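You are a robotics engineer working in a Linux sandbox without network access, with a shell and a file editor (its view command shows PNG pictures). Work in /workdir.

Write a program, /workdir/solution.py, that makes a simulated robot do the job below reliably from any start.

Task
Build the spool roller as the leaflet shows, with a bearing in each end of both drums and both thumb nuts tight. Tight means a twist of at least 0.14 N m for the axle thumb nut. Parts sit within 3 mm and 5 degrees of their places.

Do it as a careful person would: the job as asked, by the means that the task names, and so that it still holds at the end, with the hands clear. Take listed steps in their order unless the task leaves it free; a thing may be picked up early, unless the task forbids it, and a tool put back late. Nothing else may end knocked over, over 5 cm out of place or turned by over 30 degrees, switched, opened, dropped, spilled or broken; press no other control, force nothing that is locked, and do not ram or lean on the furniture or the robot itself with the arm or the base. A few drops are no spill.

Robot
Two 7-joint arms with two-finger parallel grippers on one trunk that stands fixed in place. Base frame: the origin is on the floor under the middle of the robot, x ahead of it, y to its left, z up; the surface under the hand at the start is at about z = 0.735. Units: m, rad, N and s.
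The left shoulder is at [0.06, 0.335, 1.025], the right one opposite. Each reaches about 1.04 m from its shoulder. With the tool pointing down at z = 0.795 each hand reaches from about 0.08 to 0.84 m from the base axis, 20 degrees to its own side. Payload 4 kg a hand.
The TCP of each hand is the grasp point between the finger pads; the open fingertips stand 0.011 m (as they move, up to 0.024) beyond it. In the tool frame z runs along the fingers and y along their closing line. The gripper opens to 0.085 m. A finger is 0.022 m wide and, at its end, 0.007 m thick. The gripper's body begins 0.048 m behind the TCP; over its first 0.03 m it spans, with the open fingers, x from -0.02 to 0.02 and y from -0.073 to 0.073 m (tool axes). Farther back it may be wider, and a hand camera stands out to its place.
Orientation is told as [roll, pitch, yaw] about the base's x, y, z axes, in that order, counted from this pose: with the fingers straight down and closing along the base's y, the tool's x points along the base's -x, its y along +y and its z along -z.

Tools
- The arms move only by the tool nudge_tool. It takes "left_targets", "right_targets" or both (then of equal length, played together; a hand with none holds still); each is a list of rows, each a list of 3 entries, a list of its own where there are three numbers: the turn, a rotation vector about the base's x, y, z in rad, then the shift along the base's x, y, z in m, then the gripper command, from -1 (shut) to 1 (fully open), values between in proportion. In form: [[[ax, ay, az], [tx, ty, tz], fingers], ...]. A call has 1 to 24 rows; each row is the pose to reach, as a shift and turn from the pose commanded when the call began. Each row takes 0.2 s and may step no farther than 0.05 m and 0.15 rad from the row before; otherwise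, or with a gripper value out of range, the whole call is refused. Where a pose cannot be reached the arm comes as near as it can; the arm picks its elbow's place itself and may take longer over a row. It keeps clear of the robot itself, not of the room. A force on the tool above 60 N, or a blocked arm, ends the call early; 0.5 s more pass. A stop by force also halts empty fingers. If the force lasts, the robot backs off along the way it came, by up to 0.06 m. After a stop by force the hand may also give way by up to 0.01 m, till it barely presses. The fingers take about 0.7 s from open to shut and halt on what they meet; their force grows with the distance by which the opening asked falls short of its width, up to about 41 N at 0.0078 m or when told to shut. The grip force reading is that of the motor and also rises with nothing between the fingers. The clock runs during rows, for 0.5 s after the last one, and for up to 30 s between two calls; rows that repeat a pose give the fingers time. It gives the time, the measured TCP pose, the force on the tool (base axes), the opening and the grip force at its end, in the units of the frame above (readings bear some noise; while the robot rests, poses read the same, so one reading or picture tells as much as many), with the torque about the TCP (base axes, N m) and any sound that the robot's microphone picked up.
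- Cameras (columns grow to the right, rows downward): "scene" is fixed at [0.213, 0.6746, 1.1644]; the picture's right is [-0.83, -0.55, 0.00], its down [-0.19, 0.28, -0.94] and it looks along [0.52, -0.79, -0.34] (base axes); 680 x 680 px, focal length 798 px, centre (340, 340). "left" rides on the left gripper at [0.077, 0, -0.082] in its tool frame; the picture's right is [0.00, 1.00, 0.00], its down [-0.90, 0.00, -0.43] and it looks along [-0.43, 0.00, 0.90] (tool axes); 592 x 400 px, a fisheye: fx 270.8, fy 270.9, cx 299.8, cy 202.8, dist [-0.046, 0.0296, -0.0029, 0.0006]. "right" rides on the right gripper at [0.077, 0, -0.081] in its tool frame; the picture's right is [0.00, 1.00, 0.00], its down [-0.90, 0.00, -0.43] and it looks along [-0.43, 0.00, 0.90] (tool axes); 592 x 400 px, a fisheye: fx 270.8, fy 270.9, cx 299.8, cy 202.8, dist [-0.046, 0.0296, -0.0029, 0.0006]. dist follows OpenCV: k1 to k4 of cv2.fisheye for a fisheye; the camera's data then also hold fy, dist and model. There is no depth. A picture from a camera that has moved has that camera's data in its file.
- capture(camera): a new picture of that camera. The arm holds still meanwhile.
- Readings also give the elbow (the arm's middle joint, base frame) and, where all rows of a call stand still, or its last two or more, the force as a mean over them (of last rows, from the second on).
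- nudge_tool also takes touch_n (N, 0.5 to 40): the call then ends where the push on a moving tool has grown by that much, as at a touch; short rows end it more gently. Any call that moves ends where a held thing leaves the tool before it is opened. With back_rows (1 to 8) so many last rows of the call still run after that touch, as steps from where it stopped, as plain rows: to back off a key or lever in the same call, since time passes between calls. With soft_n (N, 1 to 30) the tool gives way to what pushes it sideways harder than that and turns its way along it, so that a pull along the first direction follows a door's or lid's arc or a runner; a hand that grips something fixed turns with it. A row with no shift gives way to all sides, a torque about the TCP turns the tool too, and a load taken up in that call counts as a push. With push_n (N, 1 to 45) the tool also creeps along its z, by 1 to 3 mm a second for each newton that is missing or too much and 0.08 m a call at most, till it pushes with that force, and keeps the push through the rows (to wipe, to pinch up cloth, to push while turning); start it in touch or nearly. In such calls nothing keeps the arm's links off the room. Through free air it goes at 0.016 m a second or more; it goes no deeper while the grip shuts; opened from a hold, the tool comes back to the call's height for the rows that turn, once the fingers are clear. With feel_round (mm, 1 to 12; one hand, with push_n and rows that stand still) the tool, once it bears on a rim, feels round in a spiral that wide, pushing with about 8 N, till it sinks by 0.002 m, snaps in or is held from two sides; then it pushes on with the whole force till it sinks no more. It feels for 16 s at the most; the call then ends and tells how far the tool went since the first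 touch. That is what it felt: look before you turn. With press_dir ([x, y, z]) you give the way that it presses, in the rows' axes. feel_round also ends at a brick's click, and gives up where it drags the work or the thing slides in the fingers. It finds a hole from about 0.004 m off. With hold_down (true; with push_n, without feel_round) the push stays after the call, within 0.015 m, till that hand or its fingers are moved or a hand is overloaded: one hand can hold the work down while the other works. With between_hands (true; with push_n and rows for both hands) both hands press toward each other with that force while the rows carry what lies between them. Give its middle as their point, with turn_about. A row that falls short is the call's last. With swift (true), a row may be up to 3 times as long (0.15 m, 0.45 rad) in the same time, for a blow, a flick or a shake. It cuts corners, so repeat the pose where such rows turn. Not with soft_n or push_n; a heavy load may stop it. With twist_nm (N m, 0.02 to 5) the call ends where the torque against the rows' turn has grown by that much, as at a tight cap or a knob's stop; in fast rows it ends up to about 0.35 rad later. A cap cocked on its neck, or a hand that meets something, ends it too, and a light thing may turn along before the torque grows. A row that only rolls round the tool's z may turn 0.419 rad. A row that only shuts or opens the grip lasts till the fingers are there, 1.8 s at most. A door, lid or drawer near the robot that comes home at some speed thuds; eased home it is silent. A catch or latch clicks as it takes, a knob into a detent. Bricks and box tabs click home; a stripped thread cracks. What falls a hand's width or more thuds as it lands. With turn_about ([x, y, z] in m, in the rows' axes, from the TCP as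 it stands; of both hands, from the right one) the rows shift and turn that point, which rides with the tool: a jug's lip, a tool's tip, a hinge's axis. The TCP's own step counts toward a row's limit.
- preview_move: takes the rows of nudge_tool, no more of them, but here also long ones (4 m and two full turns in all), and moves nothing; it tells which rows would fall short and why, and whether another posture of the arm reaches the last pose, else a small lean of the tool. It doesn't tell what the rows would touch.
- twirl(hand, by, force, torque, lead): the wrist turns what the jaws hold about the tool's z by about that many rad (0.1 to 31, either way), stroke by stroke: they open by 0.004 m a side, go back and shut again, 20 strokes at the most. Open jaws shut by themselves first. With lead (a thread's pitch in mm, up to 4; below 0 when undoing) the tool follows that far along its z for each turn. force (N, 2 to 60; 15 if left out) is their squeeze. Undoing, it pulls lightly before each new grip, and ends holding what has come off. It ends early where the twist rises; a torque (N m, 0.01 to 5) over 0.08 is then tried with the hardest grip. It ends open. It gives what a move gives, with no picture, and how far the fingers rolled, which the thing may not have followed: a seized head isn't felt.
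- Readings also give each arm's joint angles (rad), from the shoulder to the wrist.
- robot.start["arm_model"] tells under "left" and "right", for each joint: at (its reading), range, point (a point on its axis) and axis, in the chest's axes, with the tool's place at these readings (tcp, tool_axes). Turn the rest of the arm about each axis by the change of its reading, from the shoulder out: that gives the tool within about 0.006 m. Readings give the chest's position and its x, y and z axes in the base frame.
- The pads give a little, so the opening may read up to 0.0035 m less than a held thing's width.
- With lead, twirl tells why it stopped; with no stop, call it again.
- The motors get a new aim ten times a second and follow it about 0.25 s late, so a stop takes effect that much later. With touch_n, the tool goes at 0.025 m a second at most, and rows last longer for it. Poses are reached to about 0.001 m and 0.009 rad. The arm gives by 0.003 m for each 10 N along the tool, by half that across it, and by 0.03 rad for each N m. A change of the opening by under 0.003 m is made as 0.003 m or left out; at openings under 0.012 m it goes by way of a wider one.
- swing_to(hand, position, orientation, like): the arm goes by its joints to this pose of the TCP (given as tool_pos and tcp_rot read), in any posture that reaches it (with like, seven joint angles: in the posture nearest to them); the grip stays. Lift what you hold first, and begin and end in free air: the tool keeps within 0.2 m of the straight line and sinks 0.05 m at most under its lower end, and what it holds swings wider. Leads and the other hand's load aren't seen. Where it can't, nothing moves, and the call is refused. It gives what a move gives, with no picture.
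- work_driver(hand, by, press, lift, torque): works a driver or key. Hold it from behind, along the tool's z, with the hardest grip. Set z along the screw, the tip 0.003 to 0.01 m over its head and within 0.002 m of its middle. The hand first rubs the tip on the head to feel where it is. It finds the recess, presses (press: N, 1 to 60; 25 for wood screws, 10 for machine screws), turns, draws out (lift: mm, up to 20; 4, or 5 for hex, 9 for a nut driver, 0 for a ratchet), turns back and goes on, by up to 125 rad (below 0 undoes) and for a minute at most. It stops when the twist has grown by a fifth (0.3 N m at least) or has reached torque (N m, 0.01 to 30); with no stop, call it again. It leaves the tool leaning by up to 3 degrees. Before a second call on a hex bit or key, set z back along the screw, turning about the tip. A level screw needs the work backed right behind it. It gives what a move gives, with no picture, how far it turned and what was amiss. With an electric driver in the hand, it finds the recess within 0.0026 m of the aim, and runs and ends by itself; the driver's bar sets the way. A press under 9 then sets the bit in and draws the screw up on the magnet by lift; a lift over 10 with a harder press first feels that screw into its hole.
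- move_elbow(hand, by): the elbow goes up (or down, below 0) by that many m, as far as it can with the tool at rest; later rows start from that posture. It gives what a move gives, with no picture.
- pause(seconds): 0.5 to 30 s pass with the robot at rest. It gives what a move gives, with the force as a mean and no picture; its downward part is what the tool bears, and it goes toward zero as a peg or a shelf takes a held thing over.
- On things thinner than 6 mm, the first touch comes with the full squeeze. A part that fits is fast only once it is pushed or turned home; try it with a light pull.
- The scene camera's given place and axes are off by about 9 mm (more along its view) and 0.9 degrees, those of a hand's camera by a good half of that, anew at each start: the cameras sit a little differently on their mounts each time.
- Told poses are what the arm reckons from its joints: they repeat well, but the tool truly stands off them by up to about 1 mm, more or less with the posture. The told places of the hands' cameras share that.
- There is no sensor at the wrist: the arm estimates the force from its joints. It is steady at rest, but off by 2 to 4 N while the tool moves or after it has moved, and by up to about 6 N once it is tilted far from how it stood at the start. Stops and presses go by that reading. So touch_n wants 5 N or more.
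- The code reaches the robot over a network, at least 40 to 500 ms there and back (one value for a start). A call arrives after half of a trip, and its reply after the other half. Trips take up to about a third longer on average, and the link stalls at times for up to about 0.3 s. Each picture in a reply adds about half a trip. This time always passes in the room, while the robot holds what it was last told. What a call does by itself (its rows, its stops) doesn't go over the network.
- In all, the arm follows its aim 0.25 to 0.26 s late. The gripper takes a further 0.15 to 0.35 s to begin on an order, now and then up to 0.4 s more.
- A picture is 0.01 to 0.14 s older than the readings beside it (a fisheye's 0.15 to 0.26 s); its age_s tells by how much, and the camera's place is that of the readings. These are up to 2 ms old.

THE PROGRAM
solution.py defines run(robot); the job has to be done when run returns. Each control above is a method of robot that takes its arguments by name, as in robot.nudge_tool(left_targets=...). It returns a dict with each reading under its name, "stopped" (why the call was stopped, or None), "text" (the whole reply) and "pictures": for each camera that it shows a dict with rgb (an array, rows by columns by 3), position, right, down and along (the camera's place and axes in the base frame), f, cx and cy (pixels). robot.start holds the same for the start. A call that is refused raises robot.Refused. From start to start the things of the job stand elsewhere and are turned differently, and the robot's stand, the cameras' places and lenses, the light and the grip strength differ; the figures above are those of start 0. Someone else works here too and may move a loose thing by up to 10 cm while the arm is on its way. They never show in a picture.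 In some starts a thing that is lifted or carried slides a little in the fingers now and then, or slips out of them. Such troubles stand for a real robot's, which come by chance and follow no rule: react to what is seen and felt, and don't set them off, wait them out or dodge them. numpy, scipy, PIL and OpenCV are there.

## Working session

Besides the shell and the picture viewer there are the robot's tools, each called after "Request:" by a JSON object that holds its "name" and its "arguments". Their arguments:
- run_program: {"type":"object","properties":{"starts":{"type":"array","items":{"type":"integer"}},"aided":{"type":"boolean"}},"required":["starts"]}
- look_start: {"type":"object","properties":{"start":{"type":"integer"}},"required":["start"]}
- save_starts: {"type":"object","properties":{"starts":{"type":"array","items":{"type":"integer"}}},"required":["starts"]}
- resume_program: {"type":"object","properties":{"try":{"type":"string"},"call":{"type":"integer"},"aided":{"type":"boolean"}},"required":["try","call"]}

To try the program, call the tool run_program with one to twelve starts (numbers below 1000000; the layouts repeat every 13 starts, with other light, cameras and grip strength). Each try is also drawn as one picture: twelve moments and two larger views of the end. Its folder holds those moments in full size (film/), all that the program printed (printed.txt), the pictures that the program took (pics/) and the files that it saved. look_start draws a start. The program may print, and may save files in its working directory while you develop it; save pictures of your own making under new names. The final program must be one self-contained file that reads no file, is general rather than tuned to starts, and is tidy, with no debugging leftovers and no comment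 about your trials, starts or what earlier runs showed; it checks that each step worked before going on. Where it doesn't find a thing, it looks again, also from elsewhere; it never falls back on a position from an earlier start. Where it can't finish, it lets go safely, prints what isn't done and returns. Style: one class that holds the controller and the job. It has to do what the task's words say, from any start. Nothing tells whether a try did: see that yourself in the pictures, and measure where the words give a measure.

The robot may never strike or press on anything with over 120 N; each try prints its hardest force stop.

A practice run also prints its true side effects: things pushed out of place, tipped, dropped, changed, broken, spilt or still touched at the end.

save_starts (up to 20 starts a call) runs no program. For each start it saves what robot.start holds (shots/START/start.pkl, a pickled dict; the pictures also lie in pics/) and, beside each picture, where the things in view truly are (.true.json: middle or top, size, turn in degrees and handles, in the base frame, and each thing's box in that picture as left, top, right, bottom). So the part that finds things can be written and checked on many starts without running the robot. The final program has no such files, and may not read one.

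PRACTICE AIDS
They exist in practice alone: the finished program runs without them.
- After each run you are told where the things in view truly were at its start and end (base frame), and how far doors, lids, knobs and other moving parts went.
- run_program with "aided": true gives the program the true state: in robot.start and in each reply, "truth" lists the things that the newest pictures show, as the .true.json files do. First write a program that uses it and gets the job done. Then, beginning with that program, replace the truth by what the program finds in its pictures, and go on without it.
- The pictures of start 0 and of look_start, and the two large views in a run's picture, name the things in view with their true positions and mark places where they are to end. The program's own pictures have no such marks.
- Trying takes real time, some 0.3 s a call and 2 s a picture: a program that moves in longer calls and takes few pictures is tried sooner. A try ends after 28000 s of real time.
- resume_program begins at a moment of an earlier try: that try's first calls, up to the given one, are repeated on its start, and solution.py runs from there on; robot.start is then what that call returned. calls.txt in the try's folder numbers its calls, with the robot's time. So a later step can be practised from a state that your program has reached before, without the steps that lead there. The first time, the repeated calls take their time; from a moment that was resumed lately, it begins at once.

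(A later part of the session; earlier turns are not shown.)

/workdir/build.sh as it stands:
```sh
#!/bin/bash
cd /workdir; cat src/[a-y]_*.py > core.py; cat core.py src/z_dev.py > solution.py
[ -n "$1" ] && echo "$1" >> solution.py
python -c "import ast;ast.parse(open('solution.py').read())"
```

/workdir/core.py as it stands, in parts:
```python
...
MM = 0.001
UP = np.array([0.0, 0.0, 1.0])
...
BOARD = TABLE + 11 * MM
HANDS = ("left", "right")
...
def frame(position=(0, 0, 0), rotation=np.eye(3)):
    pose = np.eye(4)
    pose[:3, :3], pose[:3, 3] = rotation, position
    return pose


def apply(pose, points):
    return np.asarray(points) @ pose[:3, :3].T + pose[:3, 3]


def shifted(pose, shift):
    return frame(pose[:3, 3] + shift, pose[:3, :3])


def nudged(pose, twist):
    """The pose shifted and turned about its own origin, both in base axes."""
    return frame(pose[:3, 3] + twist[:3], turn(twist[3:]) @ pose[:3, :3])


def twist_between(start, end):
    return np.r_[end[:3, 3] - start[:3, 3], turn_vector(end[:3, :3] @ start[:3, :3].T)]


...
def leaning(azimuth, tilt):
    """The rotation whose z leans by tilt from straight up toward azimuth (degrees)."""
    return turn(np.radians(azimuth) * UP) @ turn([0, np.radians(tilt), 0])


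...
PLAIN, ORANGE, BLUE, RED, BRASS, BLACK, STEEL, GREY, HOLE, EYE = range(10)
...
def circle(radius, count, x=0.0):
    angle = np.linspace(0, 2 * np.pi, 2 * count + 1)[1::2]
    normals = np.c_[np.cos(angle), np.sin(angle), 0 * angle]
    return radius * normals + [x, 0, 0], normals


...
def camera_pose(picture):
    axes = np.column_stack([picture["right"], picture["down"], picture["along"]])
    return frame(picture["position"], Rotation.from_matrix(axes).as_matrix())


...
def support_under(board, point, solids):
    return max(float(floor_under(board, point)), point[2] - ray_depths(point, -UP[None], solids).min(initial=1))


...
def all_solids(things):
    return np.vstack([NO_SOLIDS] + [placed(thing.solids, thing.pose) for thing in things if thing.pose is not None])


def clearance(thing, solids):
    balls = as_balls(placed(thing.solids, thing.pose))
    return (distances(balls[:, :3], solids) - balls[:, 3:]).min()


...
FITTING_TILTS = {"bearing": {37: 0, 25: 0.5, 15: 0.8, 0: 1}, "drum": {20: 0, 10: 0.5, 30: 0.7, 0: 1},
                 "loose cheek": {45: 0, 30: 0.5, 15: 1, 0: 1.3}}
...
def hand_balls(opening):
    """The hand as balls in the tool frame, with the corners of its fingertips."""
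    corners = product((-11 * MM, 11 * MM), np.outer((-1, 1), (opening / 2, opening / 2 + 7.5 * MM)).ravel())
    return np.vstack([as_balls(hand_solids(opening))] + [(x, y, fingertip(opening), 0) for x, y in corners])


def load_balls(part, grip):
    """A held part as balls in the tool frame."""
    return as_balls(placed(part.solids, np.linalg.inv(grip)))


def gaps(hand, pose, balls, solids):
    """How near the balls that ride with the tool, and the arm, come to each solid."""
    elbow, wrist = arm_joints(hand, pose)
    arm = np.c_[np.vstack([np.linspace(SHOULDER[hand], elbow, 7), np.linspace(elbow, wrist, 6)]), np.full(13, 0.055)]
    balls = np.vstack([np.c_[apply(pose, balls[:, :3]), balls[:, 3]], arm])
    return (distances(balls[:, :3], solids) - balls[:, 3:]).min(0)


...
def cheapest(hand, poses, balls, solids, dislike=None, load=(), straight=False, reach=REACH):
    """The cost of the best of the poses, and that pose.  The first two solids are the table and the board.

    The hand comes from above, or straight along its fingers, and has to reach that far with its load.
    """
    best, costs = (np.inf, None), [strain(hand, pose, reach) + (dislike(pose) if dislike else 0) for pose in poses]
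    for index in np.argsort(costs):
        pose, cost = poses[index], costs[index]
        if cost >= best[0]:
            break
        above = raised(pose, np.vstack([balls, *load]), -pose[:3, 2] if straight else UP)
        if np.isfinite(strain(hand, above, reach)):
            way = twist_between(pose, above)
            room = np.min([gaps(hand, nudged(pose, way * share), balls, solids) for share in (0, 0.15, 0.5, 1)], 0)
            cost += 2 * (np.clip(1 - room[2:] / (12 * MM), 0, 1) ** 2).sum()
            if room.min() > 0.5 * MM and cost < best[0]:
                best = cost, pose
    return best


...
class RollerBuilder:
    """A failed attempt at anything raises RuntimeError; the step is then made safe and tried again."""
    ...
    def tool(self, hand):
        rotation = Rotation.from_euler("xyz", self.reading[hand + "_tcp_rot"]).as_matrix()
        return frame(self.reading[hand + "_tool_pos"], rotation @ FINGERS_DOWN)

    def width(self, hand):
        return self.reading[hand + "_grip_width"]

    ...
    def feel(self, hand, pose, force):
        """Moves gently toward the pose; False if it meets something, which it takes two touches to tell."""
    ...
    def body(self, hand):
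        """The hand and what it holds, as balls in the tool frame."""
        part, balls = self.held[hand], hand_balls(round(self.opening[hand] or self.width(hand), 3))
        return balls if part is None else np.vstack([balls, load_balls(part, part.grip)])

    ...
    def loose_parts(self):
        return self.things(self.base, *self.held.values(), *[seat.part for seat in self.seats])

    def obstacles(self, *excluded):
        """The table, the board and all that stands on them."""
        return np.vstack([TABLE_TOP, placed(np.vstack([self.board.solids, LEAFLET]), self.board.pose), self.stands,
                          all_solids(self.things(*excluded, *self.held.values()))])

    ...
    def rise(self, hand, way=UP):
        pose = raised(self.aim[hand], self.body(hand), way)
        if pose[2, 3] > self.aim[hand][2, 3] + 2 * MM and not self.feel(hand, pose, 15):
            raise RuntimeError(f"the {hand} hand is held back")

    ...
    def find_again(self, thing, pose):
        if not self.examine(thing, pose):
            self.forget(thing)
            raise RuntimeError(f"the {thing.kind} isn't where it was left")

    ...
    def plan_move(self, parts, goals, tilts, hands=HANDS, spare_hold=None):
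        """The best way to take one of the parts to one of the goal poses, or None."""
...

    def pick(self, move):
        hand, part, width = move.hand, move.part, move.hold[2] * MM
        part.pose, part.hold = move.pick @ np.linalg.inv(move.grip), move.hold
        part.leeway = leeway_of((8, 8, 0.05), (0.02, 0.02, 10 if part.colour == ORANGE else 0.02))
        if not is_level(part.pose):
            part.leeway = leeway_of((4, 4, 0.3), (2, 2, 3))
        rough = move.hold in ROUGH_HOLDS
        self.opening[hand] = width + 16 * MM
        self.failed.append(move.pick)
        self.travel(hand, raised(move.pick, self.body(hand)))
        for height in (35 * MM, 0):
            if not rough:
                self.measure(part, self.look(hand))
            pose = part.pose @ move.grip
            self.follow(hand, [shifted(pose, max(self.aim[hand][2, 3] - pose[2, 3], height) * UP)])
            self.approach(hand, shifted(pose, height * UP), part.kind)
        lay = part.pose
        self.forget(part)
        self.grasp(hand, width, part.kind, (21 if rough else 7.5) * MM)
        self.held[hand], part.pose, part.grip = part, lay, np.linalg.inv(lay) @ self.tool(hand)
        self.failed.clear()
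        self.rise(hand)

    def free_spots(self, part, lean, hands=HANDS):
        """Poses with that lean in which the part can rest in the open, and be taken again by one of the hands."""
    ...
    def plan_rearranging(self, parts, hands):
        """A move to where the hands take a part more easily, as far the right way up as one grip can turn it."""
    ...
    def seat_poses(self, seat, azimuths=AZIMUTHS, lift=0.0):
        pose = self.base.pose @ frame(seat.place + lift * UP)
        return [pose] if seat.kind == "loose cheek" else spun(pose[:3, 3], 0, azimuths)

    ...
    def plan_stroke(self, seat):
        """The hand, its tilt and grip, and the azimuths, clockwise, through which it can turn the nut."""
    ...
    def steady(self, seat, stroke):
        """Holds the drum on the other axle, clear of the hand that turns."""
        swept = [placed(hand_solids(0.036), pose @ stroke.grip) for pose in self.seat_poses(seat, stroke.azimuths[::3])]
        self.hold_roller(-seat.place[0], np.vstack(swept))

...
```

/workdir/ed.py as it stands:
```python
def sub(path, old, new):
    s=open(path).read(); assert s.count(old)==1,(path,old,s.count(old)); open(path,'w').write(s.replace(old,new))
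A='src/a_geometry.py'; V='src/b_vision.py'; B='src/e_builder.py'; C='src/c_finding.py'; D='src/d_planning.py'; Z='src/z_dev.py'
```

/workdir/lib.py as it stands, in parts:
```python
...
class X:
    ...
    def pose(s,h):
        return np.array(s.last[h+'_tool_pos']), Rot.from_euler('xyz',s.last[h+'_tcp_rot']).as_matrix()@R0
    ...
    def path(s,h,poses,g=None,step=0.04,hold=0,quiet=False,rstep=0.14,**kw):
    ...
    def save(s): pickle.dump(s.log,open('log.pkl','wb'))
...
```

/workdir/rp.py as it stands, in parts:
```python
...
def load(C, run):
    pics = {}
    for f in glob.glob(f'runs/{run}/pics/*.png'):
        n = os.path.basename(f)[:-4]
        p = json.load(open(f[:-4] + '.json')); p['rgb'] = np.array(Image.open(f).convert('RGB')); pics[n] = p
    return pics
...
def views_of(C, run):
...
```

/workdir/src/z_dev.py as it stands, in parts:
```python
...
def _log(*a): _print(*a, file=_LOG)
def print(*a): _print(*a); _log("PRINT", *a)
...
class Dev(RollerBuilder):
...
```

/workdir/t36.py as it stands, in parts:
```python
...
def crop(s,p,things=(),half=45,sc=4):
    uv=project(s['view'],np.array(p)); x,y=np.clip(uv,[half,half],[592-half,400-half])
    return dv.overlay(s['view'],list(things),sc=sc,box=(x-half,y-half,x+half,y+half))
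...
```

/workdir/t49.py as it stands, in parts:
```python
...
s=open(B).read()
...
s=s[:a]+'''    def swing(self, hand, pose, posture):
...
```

View /tmp/ends.png

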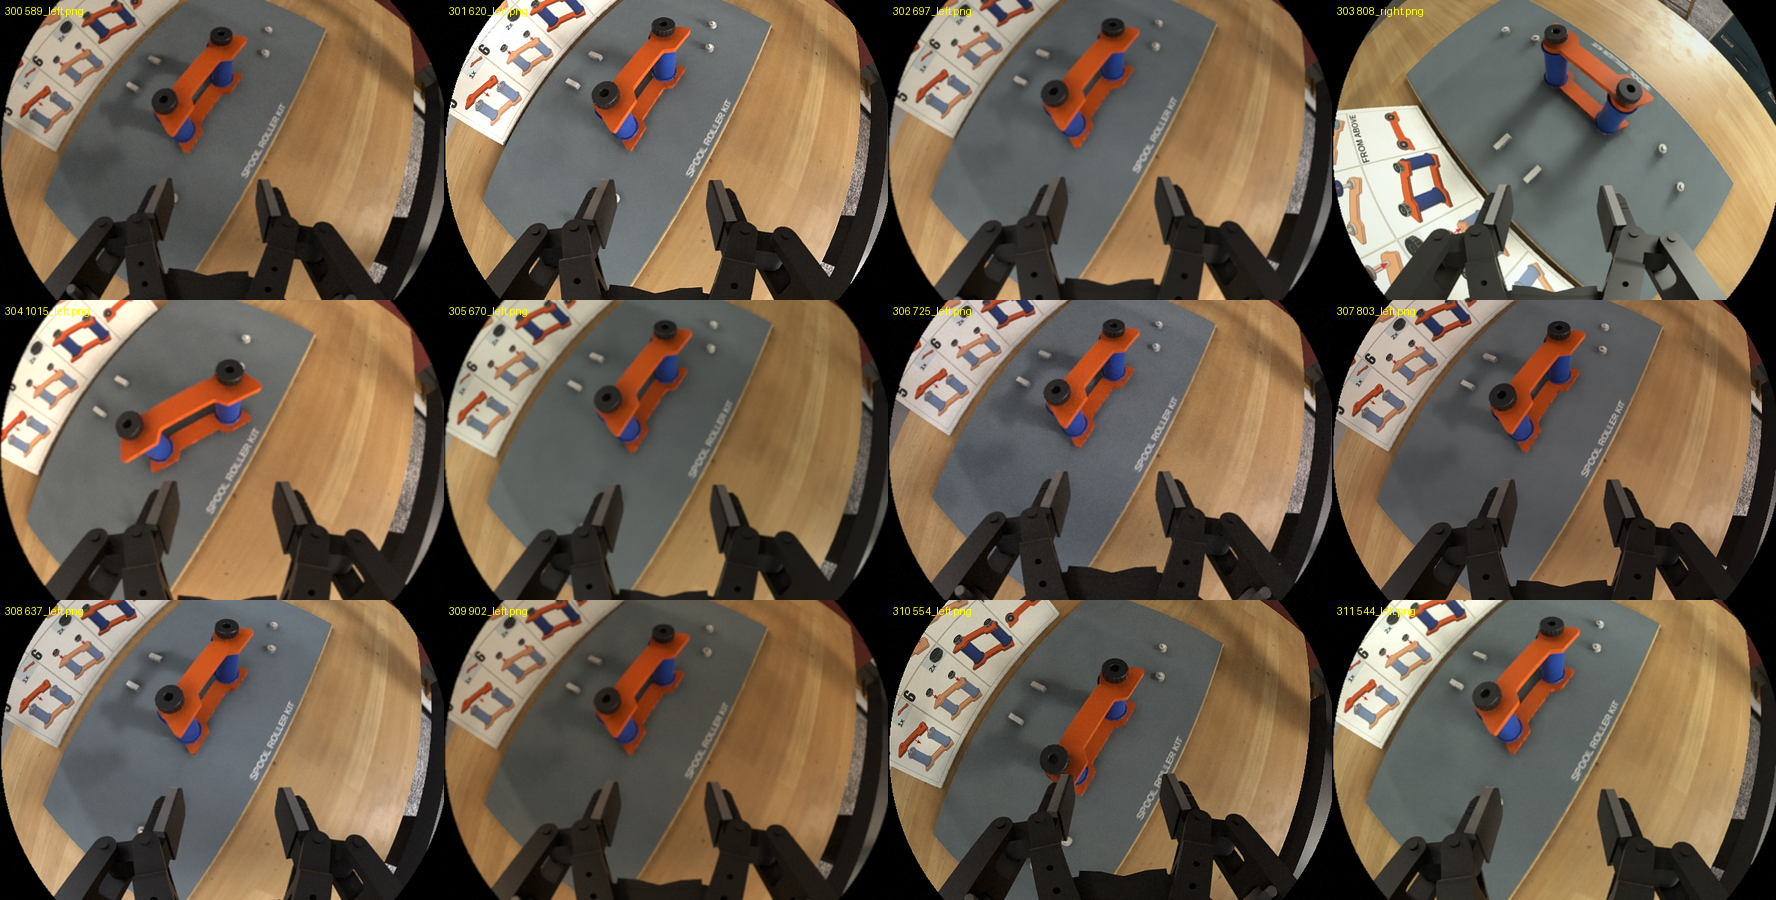

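View /workdir/runs/045_start304/film.png

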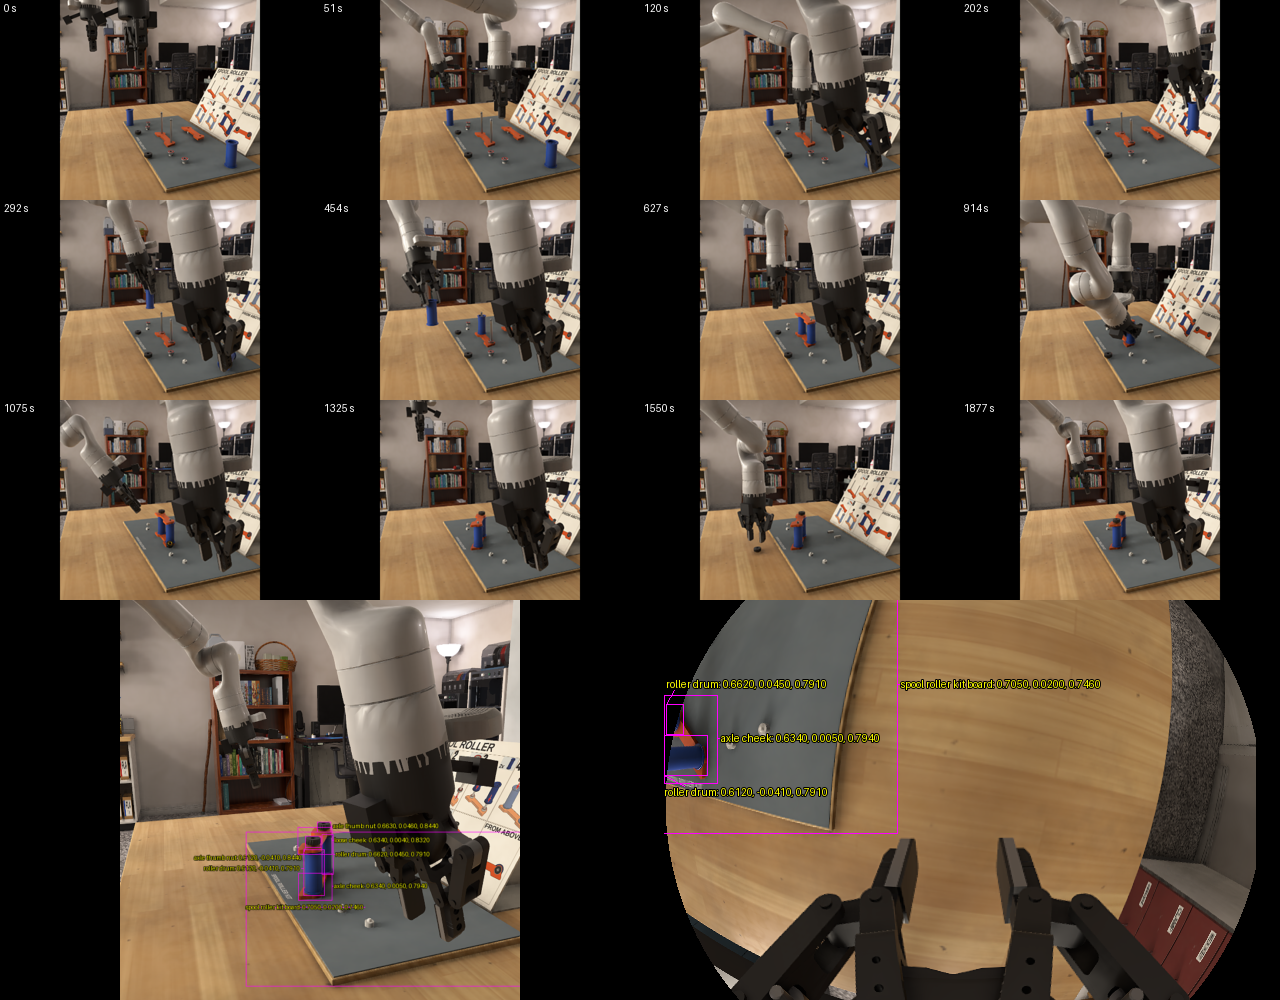

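```bash
cd /workdir; python3 - <<'E'
from PIL import Image, ImageDraw
names=['610_left','617_left','624_left','631_right','635_left','652_left','656_right','659_right','663_right','676_right','680_left','683_left','687_left','699_left','703_right','710_right']
W,H=444,300
im=Image.new('RGB',(W*4,H*4))
for i,n in enumerate(names):
    p=Image.open(f'runs/045_start304/pics/{n}.png').convert('RGB').resize((W,H),Image.LANCZOS)
    ImageDraw.Draw(p).text((5,5),n,fill=(255,255,0))
    im.paste(p,((i%4)*W,(i//4)*H))
im.save('/tmp/m304.png')
E
grep -c "slipped out" runs/045_*/printed.txt | tr '\n' ' '; cat runs/045_*/printed.txt | grep -c "slipped out"; md5sum solution.py runs/045_start300/solution.py
```

```text
runs/045_start300/printed.txt:0 runs/045_start301/printed.txt:0 runs/045_start302/printed.txt:2 runs/045_start303/printed.txt:0 runs/045_start304/printed.txt:6 runs/045_start305/printed.txt:0 runs/045_start306/printed.txt:2 runs/045_start307/printed.txt:2 runs/045_start308/printed.txt:1 runs/045_start309/printed.txt:4 runs/045_start310/printed.txt:0 runs/045_start311/printed.txt:0 17
5971f03ffc6fcf013947eb03b923553d  solution.py
5971f03ffc6fcf013947eb03b923553d  runs/045_start300/solution.py
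```

View /tmp/m304.png

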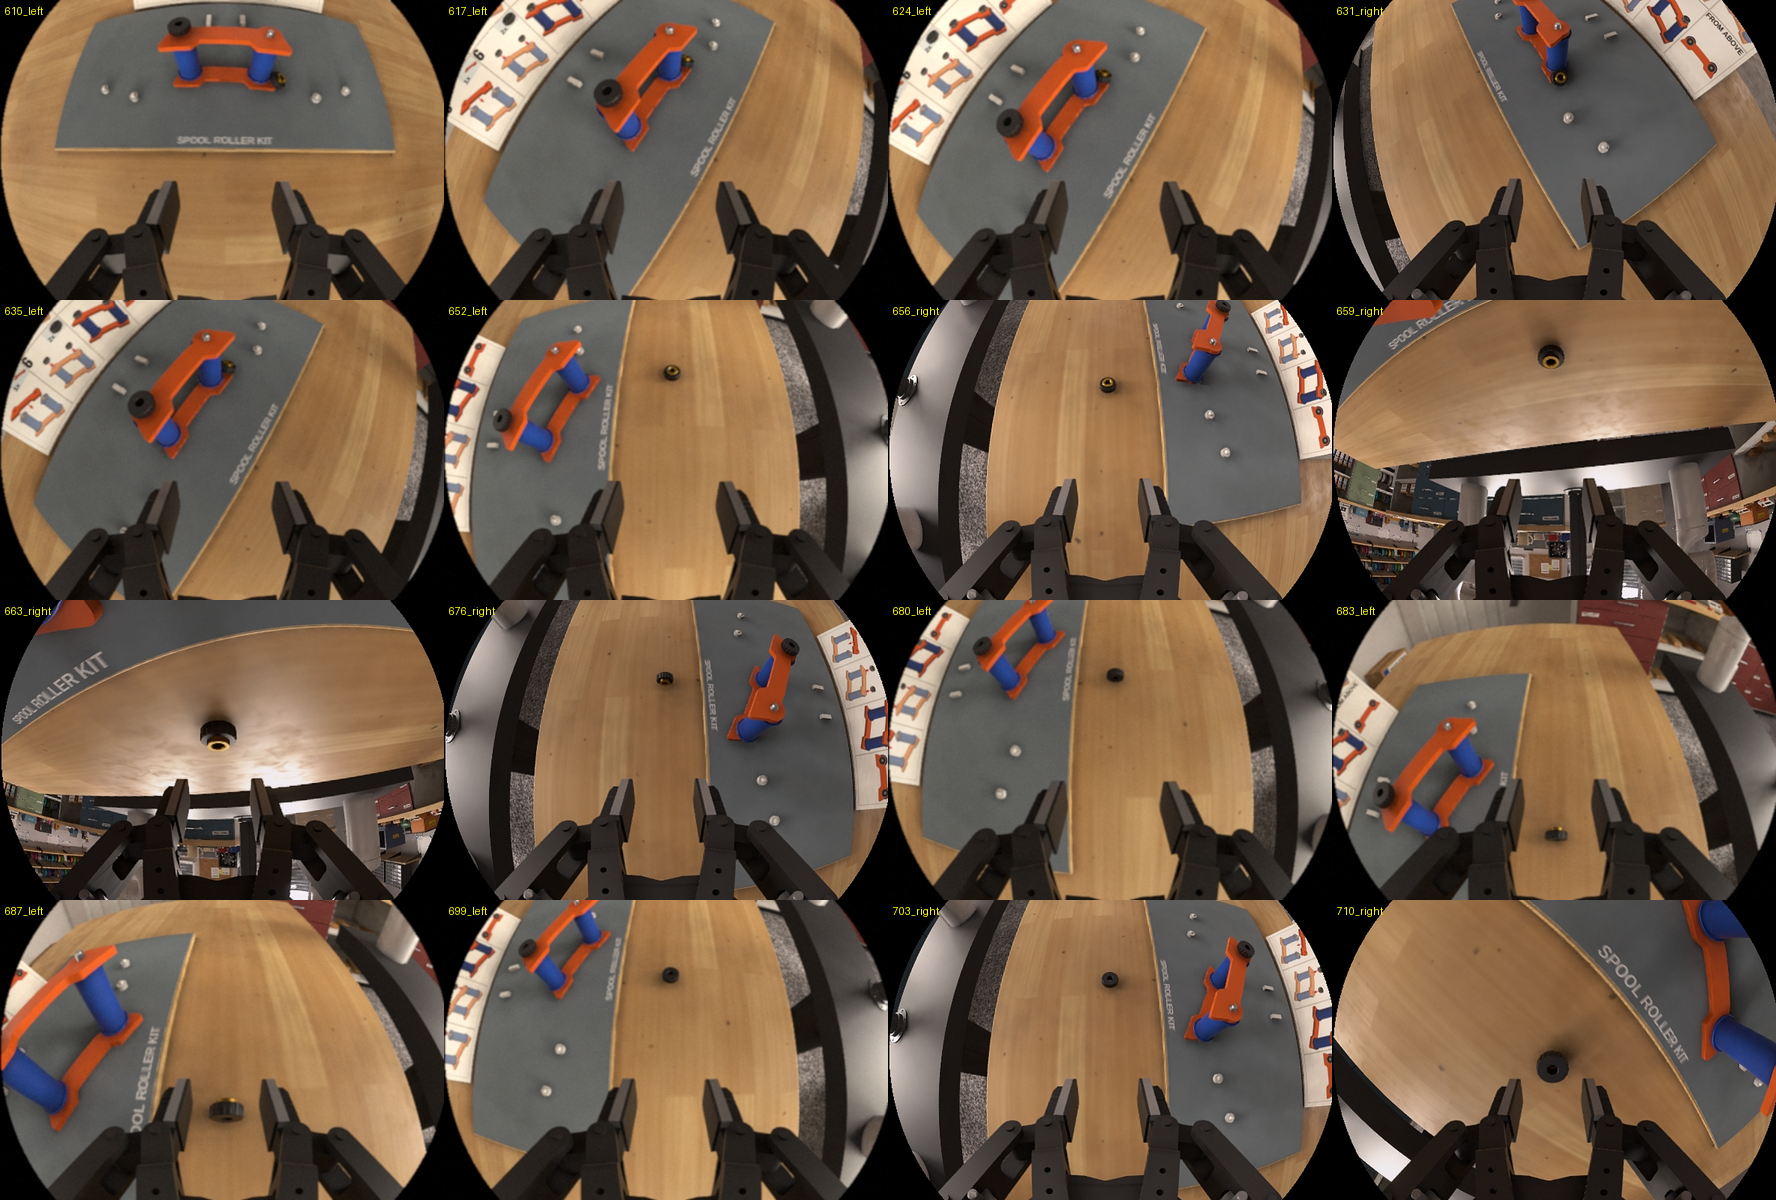

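```bash
cd /workdir; python3 - <<'E'
import glob,os
r='runs/045_start304'
pics=sorted([os.path.basename(f)[:-4] for f in glob.glob(r+'/pics/*.png') if not os.path.basename(f).startswith('000')],key=lambda n:int(n.split('_')[0]))
lines=open(r+'/calls.txt').read().splitlines()
caps=[l for l in lines if l.endswith('capture')]
m=dict(zip(pics,caps)); print(len(pics),len(caps))
a,b=int(m['628_right'].split()[0]),int(m['652_left'].split()[0])
inv={v:k for k,v in m.items()}
for l in lines:
    if l.split()[0].isdigit() and a<=int(l.split()[0])<=b: print(l, inv.get(l,''))
E
cat > probe.py <<'E'
def run(robot):
    r = robot.start
    print({k: v for k, v in r.items() if k in ("time", "stopped") or k.endswith(("tool_pos", "tcp_rot", "_force", "grip_width"))})
    robot.capture(camera="scene")
    robot.capture(camera="right")
    robot.capture(camera="left")
E
```

```text
159 159
576 1093.0 s capture 628_right
577 1095.5 s nudge_tool 
578 1096.8 s pause 
579 1097.0 s capture 631_right
580 1099.5 s nudge_tool 
581 1102.0 s nudge_tool 
582 1103.2 s pause 
583 1103.5 s capture 635_left
584 1110.9 s nudge_tool 
585 1115.7 s nudge_tool 
586 1116.6 s nudge_tool 
587 1120.4 s nudge_tool 
588 1121.3 s nudge_tool 
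589 1123.4 s nudge_tool 
590 1125.0 s nudge_tool 
591 1130.2 s nudge_tool 
592 1132.3 s nudge_tool 
593 1138.0 s nudge_tool 
594 1139.3 s nudge_tool 
595 1145.1 s nudge_tool 
596 1148.9 s nudge_tool 
597 1151.9 s nudge_tool 
598 1153.1 s pause 
599 1153.3 s capture 652_left
```

```bash
cd /workdir; cp probe.py solution.py
```

```text
(no output)
```

Request:
{"name": "resume_program", "arguments": {"try": "045_start304", "call": 591, "aided": true}}

```text
start 304: the program ran to its end; ended at 1131 s after 3 calls; force stops 0; side effects: roller nut1 is still touched; picture: runs/046_start304/film.png
truly, at the start (base frame, m): drum bearing middle [0.635, 0.155, 0.756], turned -90.0 degrees; roller drum middle [0.577, 0.248, 0.783], turned -91.0 degrees; drum bearing middle [0.655, 0.215, 0.756], turned -90.0 degrees; drum bearing middle [0.635, -0.115, 0.756], turned -90.0 degrees; roller drum middle [0.773, -0.237, 0.783], turned 52.0 degrees; drum bearing middle [0.655, -0.175, 0.756], turned -90.0 degrees; loose cheek middle [0.786, 0.02, 0.758], turned -90.0 degrees; axle thumb nut middle [0.582, 0.114, 0.753], turned -73.0 degrees; axle thumb nut middle [0.562, -0.103, 0.753], turned -90.0 degrees; axle cheek middle [0.666, 0.02, 0.794], turned -90.0 degrees; spool roller kit board middle [0.705, 0.02, 0.746], turned -90.0 degrees
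truly, at the end (base frame, m): roller drum middle [0.673, 0.057, 0.793], turned -97.0 degrees; roller drum middle [0.66, -0.037, 0.822], turned -53.0 degrees; loose cheek middle [0.672, 0.022, 0.851], turned -98.0 degrees; axle thumb nut middle [0.649, -0.056, 0.871], turned -64.0 degrees; axle cheek middle [0.663, 0.011, 0.812], turned -98.0 degrees; spool roller kit board middle [0.705, 0.02, 0.746], turned -90.0 degrees; leaflet middle [0.966, 0.014, 0.868], turned -91.0 degrees
{'stopped': None, 'time': 1130.2, 'left_tool_pos': [0.6003, 0.4103, 0.8901], 'left_tcp_rot': [0.003, 0.262, 2.967], 'left_force': [-1.0, -1.4, -1.0], 'left_grip_width': 0.056, 'left_finger_force': 0.0, 'right_tool_pos': [0.6456, -0.0624, 0.8865], 'right_tcp_rot': [-0.003, -0.698, 1.052], 'right_force': [-0.5, 1.3, -0.9], 'right_grip_width': 0.0256, 'right_finger_force': 41.9}
```

```bash
cd /workdir; cp final_v2.py solution.py; md5sum solution.py; ls runs | tail -1; ls runs/046*/pics
```

```text
5971f03ffc6fcf013947eb03b923553d  solution.py
046_start304
645_scene.json
645_scene.png
646_right.json
646_right.png
647_left.json
647_left.png
```

```bash
cd /workdir; python3 - <<'E'
from PIL import Image
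r='runs/046_start304/pics/'
a=Image.open(r+'645_scene.png').convert('RGB').crop((200,230,500,530)).resize((600,600),Image.LANCZOS)
b=Image.open(r+'646_right.png').convert('RGB').resize((888,600),Image.LANCZOS)
o=Image.new('RGB',(1488,600)); o.paste(a,(0,0)); o.paste(b,(600,0)); o.save('/tmp/hook.png')
E
grep -n "cheapest(" src/e_builder.py | cut -c1-170; cat mock.py | head -60; ls -la cases.pkl normal.pkl; head -50 t50.py
```

```text
207:                choices.append((*cheapest(side, poses, self.body(side), solids, dislike), side))
373:                return cheapest(hand, poses, np.vstack([balls, hand_balls((hold[2] + 12) * MM)]), solids, dislike,
399:                pick_cost, pick = cheapest(hand, [pose @ grip for pose in poses], balls, self.obstacles(part),
435:            return min(cheapest(hand, [pose @ FROM_TOP], hand_balls(0.04), solids)[0] for hand in HANDS) < 2
487:            cost, pose = cheapest(hand, poses, hand_balls(0.008), solids,
521:        _, pose = cheapest(hand, poses, balls, solids, straight=True)
625:        _, pose = cheapest(hand, poses, self.body(hand), np.vstack([self.obstacles(), other]), hiddenness)
683:        choices = [(*cheapest(hand, fingertips_at(top, opening), hand_balls(opening), solids), hand) for hand in HANDS]
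719:            usable = {azimuth: np.isfinite(cheapest(hand, [pose @ grip], balls, solids, load=load)[0])
import pickle, sys, numpy as np
import core
from core import *
np.set_printoptions(suppress=True, precision=4, linewidth=200)
class _U(pickle.Unpickler):
    pass
def shots(run): return pickle.load(open(f'runs/{run}/shots.pkl','rb'))
class R:
    class Refused(Exception): pass
def builder(run, k=-1):
    S=shots(run); s=S[k]
    r=R(); r.start=pickle.load(open('shots/0/start.pkl','rb'))
    b=RollerBuilder(r); b.board=new_thing('board', s['board'])
    b.base=s['things'][0]; b.parts=s['things'][1:]
    b.mount[s['hand']]=s['mount']
    for p in b.parts:
        if p.stand and abs(p.pose[2,3]-BOARD-p.height/2-p.stand)<1e-3: b.stands=np.vstack([b.stands,placed(STANDS[p.kind],p.pose)])
    return b,S
def ptxt(hand,T):
    if T is None: return None
    az = azimuth_of(hand, T); d = turn(np.radians(az) * UP)[:, 0]
    return "%s az %.0f tilt %.0f" % (np.round(T[:3, 3], 4), az, np.degrees(np.arctan2(T[:3, 2] @ d, -T[2, 2])))
-rw-r--r-- 1 agent agent  70704480 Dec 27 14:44 cases.pkl
-rw-r--r-- 1 agent agent 407891136 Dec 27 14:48 normal.pkl
from mock import *
from PIL import Image
out=[]
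for run in ('039_start117','039_start116'):
    S=shots(run); rows=[]
    for k,s in enumerate(S):
        for t in s['truth'] or []:
            if t['name']=='loose cheek':
                c=np.array(t['centre']); d=np.linalg.norm(c-s['view'].pose[:3,3]); px=project(s['view'],c)
                rows.append((k,d,t['tilt'],px,c[2]))
    for sel in (lambda r:r[2]<10 and r[4]<0.77, lambda r:r[2]>170 or (run.endswith('6') and r[4]>0.82)):
        c=sorted([r for r in rows if sel(r) and 120<r[3][0]<470 and 50<r[3][1]<260],key=lambda r:r[1])[:3]
        row=[]
        for k,d,tilt,px,z in c:
            im=Image.fromarray(S[k]['view'].picture['rgb']).crop((px[0]-130,px[1]-80,px[0]+130,px[1]+80)).resize((455,280),Image.LANCZOS); row.append(np.array(im)); print(run,k,round(d,3),tilt,z)
        while len(row)<3: row.append(np.zeros((280,455,3),np.uint8))
        out.append(np.hstack(row))
Image.fromarray(np.vstack(out[:2])).save('v/faces.png')
```

View /tmp/hook.png

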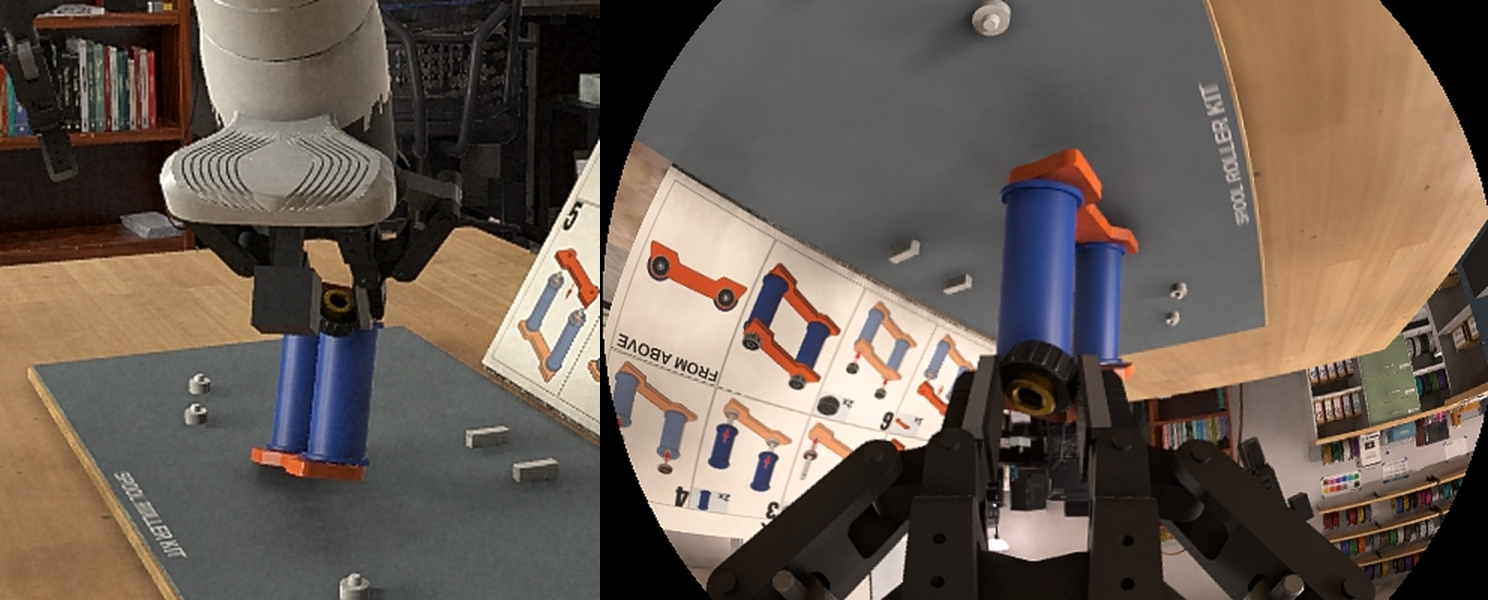

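```bash
cd /workdir; cat > e5.py <<'E'
from ed import *
sub(B, '''        self.failed.clear()
        self.rise(hand)
''', '''        self.failed.clear()
        self.draw_out(hand)
        self.rise(hand)
''')
sub(B, '''    def pick(self, move):
''', '''    def draw_out(self, hand):
        """Draws the held part aside if, lifted straight up, it would catch under the roller's top."""
        def room(shift, balls, solids):
            return min(gaps(hand, shifted(self.aim[hand], shift + lift * MM * UP), balls, solids).min()
                       for lift in range(20, 111, 10))

        part, roller, solids = self.held[hand], all_solids([self.base]), self.obstacles()[2:]
        if room(0, load_balls(part, part.grip), roller[roller[:, 7] != STEEL]) < 4 * MM:
            shifts = np.vstack([circle(length * MM, 12)[0] for length in (12, 24, 36)])
            shift = max(shifts, key=lambda shift: min(room(shift, self.body(hand), solids), 8 * MM))
            self.feel(hand, shifted(self.aim[hand], shift + 10 * MM * UP), 8)

    def pick(self, move):
''')
E
python e5.py; cat src/[a-y]_*.py > core.py; cat > t70.py <<'E'
import pickle, sys, time, numpy as np
from core import *
import core
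np.set_printoptions(suppress=True, precision=1, linewidth=200)
def fresh(f):
    b=RollerBuilder.__new__(RollerBuilder); b.__dict__.update(pickle.load(open(f,'rb'))); b.failed=[]; return b
def fine(hand,pose,balls,solids,lo=0):
    return min(gaps(hand,shifted(pose,l*MM*UP),balls,solids).min() for l in range(lo,111,5))*1e3
rng=np.random.default_rng(int(sys.argv[1])); n=0; t0=time.time()
while n<60 and time.time()-t0<250:
    b=fresh('runs/042_start214/state_thumb_nut_2.pkl'); nut=b.parts[0]
    lean=rng.choice([0,180,90,55]); p=apply(b.base.pose,np.r_[rng.uniform(-90,90),rng.uniform(-42,35),0]*MM)
    roller=all_solids([b.base]); p[2]=BOARD+0.05; p[2]=support_under(b.board,p,roller)+(7 if lean in (0,180) else 12.2)*MM
    nut.pose=frame(p,leaning(rng.uniform(0,360),lean))
    if not -1.5*MM<clearance(nut,roller)<8*MM: continue
    n+=1
    move=b.plan_rearranging([nut],HANDS)
    if not move: print('no pick'); continue
    h=move.hand; w=move.hold[2]*MM; solids=b.obstacles(nut)[2:]
    down=fine(h,move.pick,np.vstack([hand_balls(w),hand_balls(w+0.016)]),solids)
    nut.grip=np.linalg.inv(nut.pose)@move.pick; nut.pose=move.pick@np.linalg.inv(nut.grip)
    b.held[h]=nut; b.aim[h]=move.pick; b.opening[h]=w
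    up=fine(h,move.pick,load_balls(nut,nut.grip),solids,20)
    asked=[]; b.feel=lambda hand,pose,force: asked.append(pose)
    t=time.process_time(); b.draw_out(h); t=time.process_time()-t
    txt=''
    if asked:
        leg=min(gaps(h,nudged(move.pick,twist_between(move.pick,asked[0])*s),b.body(h),solids).min() for s in (.25,.5,.75,1))*1e3
        txt='drawn %.0f -> up %.1f leg %.1f (%.1fs)'%(np.linalg.norm((asked[0]-move.pick)[:2,3])*1e3,fine(h,asked[0],b.body(h),solids,10),leg,t)
    print('hand down %.1f load up %.1f %s'%(down,up,txt))
E
(OMP_NUM_THREADS=1 python t70.py 1 > /tmp/a1.txt & OMP_NUM_THREADS=1 python t70.py 2 > /tmp/a2.txt; wait); cat /tmp/a1.txt /tmp/a2.txt | sort | uniq -c | sort -k7 -n | cut -c1-100
```

```text
      1 hand down -1.1 load up -7.6 drawn 24 -> up 9.3 leg 2.9 (0.4s)
      1 hand down 0.3 load up -3.7 drawn 12 -> up 7.6 leg -0.8 (0.3s)
      1 hand down -3.2 load up -2.1 drawn 12 -> up 8.7 leg 2.3 (0.4s)
      1 hand down 6.8 load up -1.8 drawn 12 -> up 10.1 leg 3.0 (0.4s)
      1 hand down -2.6 load up -1.7 drawn 12 -> up 8.7 leg 3.5 (0.3s)
      1 hand down -6.0 load up -1.4 drawn 24 -> up 13.0 leg 3.0 (0.3s)
      1 hand down 2.7 load up -1.0 drawn 12 -> up 8.0 leg 2.8 (0.5s)
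      1 hand down 5.6 load up -0.9 drawn 12 -> up 10.8 leg 3.6 (0.4s)
      1 hand down -3.1 load up -0.7 drawn 12 -> up 8.5 leg 4.2 (0.4s)
      1 hand down -1.2 load up -0.6 drawn 12 -> up 10.4 leg 3.4 (0.5s)
      1 hand down 2.4 load up -0.6 drawn 12 -> up 9.1 leg 1.7 (0.3s)
      1 hand down 1.3 load up -0.5 drawn 12 -> up 10.1 leg 2.5 (0.4s)
     44 no pick
      1 hand down -1.1 load up 0.2 drawn 12 -> up 10.5 leg 4.7 (0.5s)
      1 hand down -3.8 load up 0.2 drawn 24 -> up 12.7 leg 5.9 (0.4s)
      1 hand down 3.5 load up 0.2 drawn 12 -> up 11.2 leg 7.1 (0.5s)
      1 hand down 7.6 load up 0.2 drawn 12 -> up 9.7 leg 3.9 (0.5s)
      1 hand down -5.0 load up 0.4 drawn 24 -> up 8.9 leg 7.6 (0.4s)
      1 hand down 3.8 load up 0.4 drawn 12 -> up 9.8 leg 4.8 (0.6s)
      1 hand down 8.1 load up 0.6 drawn 12 -> up 11.9 leg 5.9 (0.3s)
      1 hand down 1.2 load up 0.7 drawn 12 -> up 9.7 leg 6.4 (0.5s)
      1 hand down 8.1 load up 0.7 drawn 12 -> up 11.6 leg 4.5 (0.4s)
      1 hand down -3.7 load up 0.8 drawn 24 -> up 11.9 leg 3.7 (0.4s)
      1 hand down -2.0 load up 1.0 drawn 12 -> up 8.2 leg 5.1 (0.4s)
      1 hand down -5.8 load up 1.0 drawn 24 -> up 10.6 leg 7.4 (0.3s)
      1 hand down 0.4 load up 1.0 drawn 12 -> up 10.2 leg 3.3 (0.4s)
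      1 hand down 4.8 load up 1.0 drawn 12 -> up 8.1 leg 3.7 (0.4s)
      1 hand down 0.7 load up 1.1 drawn 12 -> up 9.2 leg 4.5 (0.3s)
      1 hand down 1.0 load up 1.3 drawn 12 -> up 8.2 leg 3.9 (0.4s)
      1 hand down 0.9 load up 1.4 drawn 12 -> up 11.8 leg 4.0 (0.3s)
      1 hand down 0.9 load up 1.6 drawn 12 -> up 11.2 leg 5.9 (0.3s)
      1 hand down 1.8 load up 1.9 drawn 12 -> up 10.1 leg 5.5 (0.4s)
      1 hand down 2.3 load up 2.0 drawn 12 -> up 10.5 leg 5.9 (0.4s)
      1 hand down 2.6 load up 2.0 drawn 12 -> up 10.6 leg 6.0 (0.4s)
      1 hand down 2.4 load up 2.1 drawn 12 -> up 10.6 leg 6.2 (0.3s)
      1 hand down -1.7 load up 2.5 drawn 12 -> up 10.7 leg 5.4 (0.3s)
      1 hand down -1.4 load up 3.0 drawn 12 -> up 9.5 leg 5.9 (0.4s)
      1 hand down 5.9 load up 3.0 drawn 12 -> up 11.4 leg 5.5 (0.3s)
      1 hand down 1.4 load up 3.1 drawn 12 -> up 10.2 leg 4.4 (0.5s)
      1 hand down 2.1 load up 3.1 drawn 12 -> up 10.4 leg 6.3 (0.5s)
      1 hand down 6.8 load up 3.1 drawn 12 -> up 9.1 leg 5.5 (0.3s)
      1 hand down 8.9 load up 3.2 drawn 12 -> up 8.1 leg 8.3 (0.3s)
      2 hand down 2.0 load up 3.4 drawn 12 -> up 10.5 leg 5.5 (0.3s)
      1 hand down 2.1 load up 3.5 drawn 12 -> up 11.1 leg 7.5 (0.3s)
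      1 hand down -0.3 load up 3.6 
      1 hand down 9.5 load up 3.6 drawn 12 -> up 11.9 leg 5.6 (0.3s)
      1 hand down 10.9 load up 3.7 drawn 12 -> up 12.7 leg 7.0 (0.4s)
      1 hand down 1.7 load up 3.9 drawn 12 -> up 10.3 leg 5.9 (0.4s)
      1 hand down 4.1 load up 4.1 
      1 hand down 6.1 load up 4.1 
      1 hand down 0.8 load up 4.8 
      1 hand down 3.9 load up 5.0 
      1 hand down 7.0 load up 5.1 
      1 hand down 2.9 load up 5.2 
      1 hand down 8.2 load up 5.5 
      1 hand down 1.7 load up 5.6 
      1 hand down -0.4 load up 6.0 
      1 hand down -1.0 load up 6.0 
      1 hand down 2.2 load up 6.2 
      1 hand down 9.6 load up 6.3 
      1 hand down 6.6 load up 6.5 
      1 hand down 6.6 load up 6.6 
      1 hand down 8.1 load up 6.7 
      1 hand down 9.3 load up 6.7 
      1 hand down -4.9 load up 6.8 
      1 hand down 0.0 load up 7.0 
      1 hand down 4.7 load up 7.0 
      1 hand down -3.7 load up 7.1 
      1 hand down 1.4 load up 7.1 
      1 hand down 3.9 load up 7.1 
      1 hand down 4.9 load up 7.3 
      1 hand down 10.1 load up 7.6 
      1 hand down 4.6 load up 7.6 
      1 hand down 9.0 load up 7.7 
      1 hand down 0.9 load up 7.8 
      1 hand down 6.0 load up 7.8 
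```

```bash
cd /workdir; cat > e6.py <<'E'
from ed import *
sub(D, '''            way = twist_between(pose, above)
            room = np.min([gaps(hand, nudged(pose, way * share), balls, solids) for share in (0, 0.15, 0.5, 1)], 0)
''', '''            way = twist_between(pose, above)
            shares = np.linspace(0, 1, 2 + int(np.linalg.norm(way) / (15 * MM)))
            room = np.min([gaps(hand, nudged(pose, way * share), balls, solids) for share in shares], 0)
''')
E
python e6.py; cat src/[a-y]_*.py > core.py; cat > t71.py <<'E'
import pickle, sys, time, glob, numpy as np
import core, final_v2
from multiprocessing import Pool
class Stop(Exception): pass
def plan(C,f):
    b=C.RollerBuilder.__new__(C.RollerBuilder); b.__dict__.update(pickle.load(open(f,'rb'))); b.failed=[]
    seat=next(s for s in b.seats if not s.done); parts=[p for p in b.loose_parts() if p.kind==seat.kind]
    ready=list(filter(b.lies_ready,parts)); out=[]; trig=False
    if seat.kind=='nut':
        st=b.plan_stroke(seat); out.append((st.hand,st.tilt,round(st.azimuths[0]),len(st.azimuths)))
        def travel(hand,pose): out.append(np.round(pose[:3].ravel(),3).tolist()); raise Stop
        b.travel=travel
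        try: b.steady(seat,st)
        except Stop: pass
        m=b.plan_move(ready,b.seat_poses(seat,st.azimuths[:3],(C.AXLE_TIP+7)*C.MM-seat.place[2]),{st.tilt:0},[st.hand])
    else: m=b.plan_move(ready,b.seat_poses(seat),C.FITTING_TILTS[seat.kind])
    if m is None and parts: m=b.plan_rearranging(parts,C.HANDS)
    out.append(m and (m.hand,np.round(m.pick[:3].ravel(),3).tolist()))
    if m and C is core:
        m.part.grip=m.grip; b.held[m.hand]=m.part; b.aim[m.hand]=m.pick; b.opening[m.hand]=m.hold[2]*C.MM
        asked=[]; b.feel=lambda *a: asked.append(a); b.draw_out(m.hand); trig=bool(asked)
    return out,(m.cost if m else None),trig
def job(f):
    res=[]
    for C in (final_v2,core):
        t=time.process_time()
        try: res.append((*plan(C,f),time.process_time()-t))
        except Exception as e: res.append((repr(e)[:70],None,False,0))
    return f,res
if __name__=='__main__':
    fs=[f for f in sorted(glob.glob('runs/0[234]*/state_*.pkl')) if f[5:8]>='021']
    same=0; T=np.zeros(2); errs=0
    with Pool(2) as p:
        for f,(a,b) in p.imap(job,fs):
            T+=a[3],b[3]
            if isinstance(a[0],str) and a[0]==b[0]: errs+=1
            elif a[0]==b[0] and not b[2]: same+=1
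            else: print(f[5:], 'cost',a[1] and round(a[1],2),b[1] and round(b[1],2),'drawn'*b[2], [x==y for x,y in zip(a[0],b[0])] if not isinstance(b[0],str) else b[0],flush=True)
    print(len(fs),'same',same,'unusable',errs,'cpu',T)
E
OMP_NUM_THREADS=1 timeout 560 python t71.py
```

```text
221 same 221 unusable 0 cpu [271.56534689 501.43178782]
```

```bash
cd /workdir; (OMP_NUM_THREADS=1 python t70.py 1 > /tmp/a1.txt & OMP_NUM_THREADS=1 python t70.py 2 > /tmp/a2.txt; wait); cat /tmp/a1.txt /tmp/a2.txt | python3 -c "
import sys,numpy as np
L=sys.stdin.read().splitlines(); P=[l.split() for l in L if l.startswith('hand')]
print(len(L),'cases; picks',len(P)); print('hand down',np.sort([float(p[2]) for p in P])[:8]); print('way up',np.sort([float(p[10]) if len(p)>6 else float(p[5]) for p in P])[:8])"
```

```text
62 cases; picks 39
hand down [-1.7 -0.2  0.4  0.7  0.8  0.9  0.9  1. ]
way up [3.6 4.1 4.8 5.1 5.6 6.2 6.3 6.5]
```

```bash
cd /workdir; python - <<'E'
import core as C, rp, pickle, numpy as np
board, cal, V = rp.views_of(C, '045_start304')
corr = {h: np.linalg.inv(C.camera_pose(V[n].picture)) @ V[n].pose for h, n in (('left','635_left'),('right','631_right'))}
pickle.dump((board.pose, corr), open('/workdir/h304.pkl','wb')); print(board.pose.round(3), corr['left'].round(4))
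E
cat > hook5.txt <<'E'
RESUME='/workdir/runs/042_start214/state_thumb_nut_2.pkl'
def HOOK(b):
    b.board.pose, corr = pickle.load(open('/workdir/h304.pkl', 'rb'))
    b.reading = b.robot.pause(seconds=0.5)
    b.aim = {h: b.tool(h) for h in HANDS}; b.opening = {h: b.width(h) for h in HANDS}
    b.cameras = dict(b.cameras)
    for h in HANDS:
        b.cameras[h] = b.robot.capture(camera=h)["pictures"][h]
        b.mount[h] = np.linalg.inv(b.tool(h)) @ camera_pose(b.cameras[h]) @ corr[h]
    nut = b.parts[0]; nut.pose = None; nut.last_seen = np.array([0.66, -0.058, 0.76])
_rearrange, _draw = Dev.rearrange, Dev.draw_out
def _once(self, parts, hands):
    _rearrange(self, parts, hands)
    if clearance(parts[0], all_solids([self.base])) > 0.03:
        for s in self.seats: s.done = True
        self.find_again(self.base, self.base.pose); raise SystemError("dev stop")
def _drawn(self, hand):
    before = self.aim[hand]; _draw(self, hand); _log("    DRAG drawn by", np.round((self.aim[hand] - before)[:3, 3] * 1e3, 1))
Dev.rearrange, Dev.draw_out = _once, _drawn
E
./build.sh "$(cat hook5.txt)"
```

```text
[[ 0.     1.     0.     0.705]
 [-1.     0.    -0.     0.019]
 [-0.    -0.     1.     0.746]
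 [ 0.     0.     0.     1.   ]] [[ 1.0e+00  3.2e-03  2.2e-03 -9.0e-04]
 [-3.2e-03  1.0e+00 -1.8e-03  1.7e-03]
 [-2.2e-03  1.8e-03  1.0e+00  7.7e-03]
 [ 0.0e+00  0.0e+00  0.0e+00  1.0e+00]]
```

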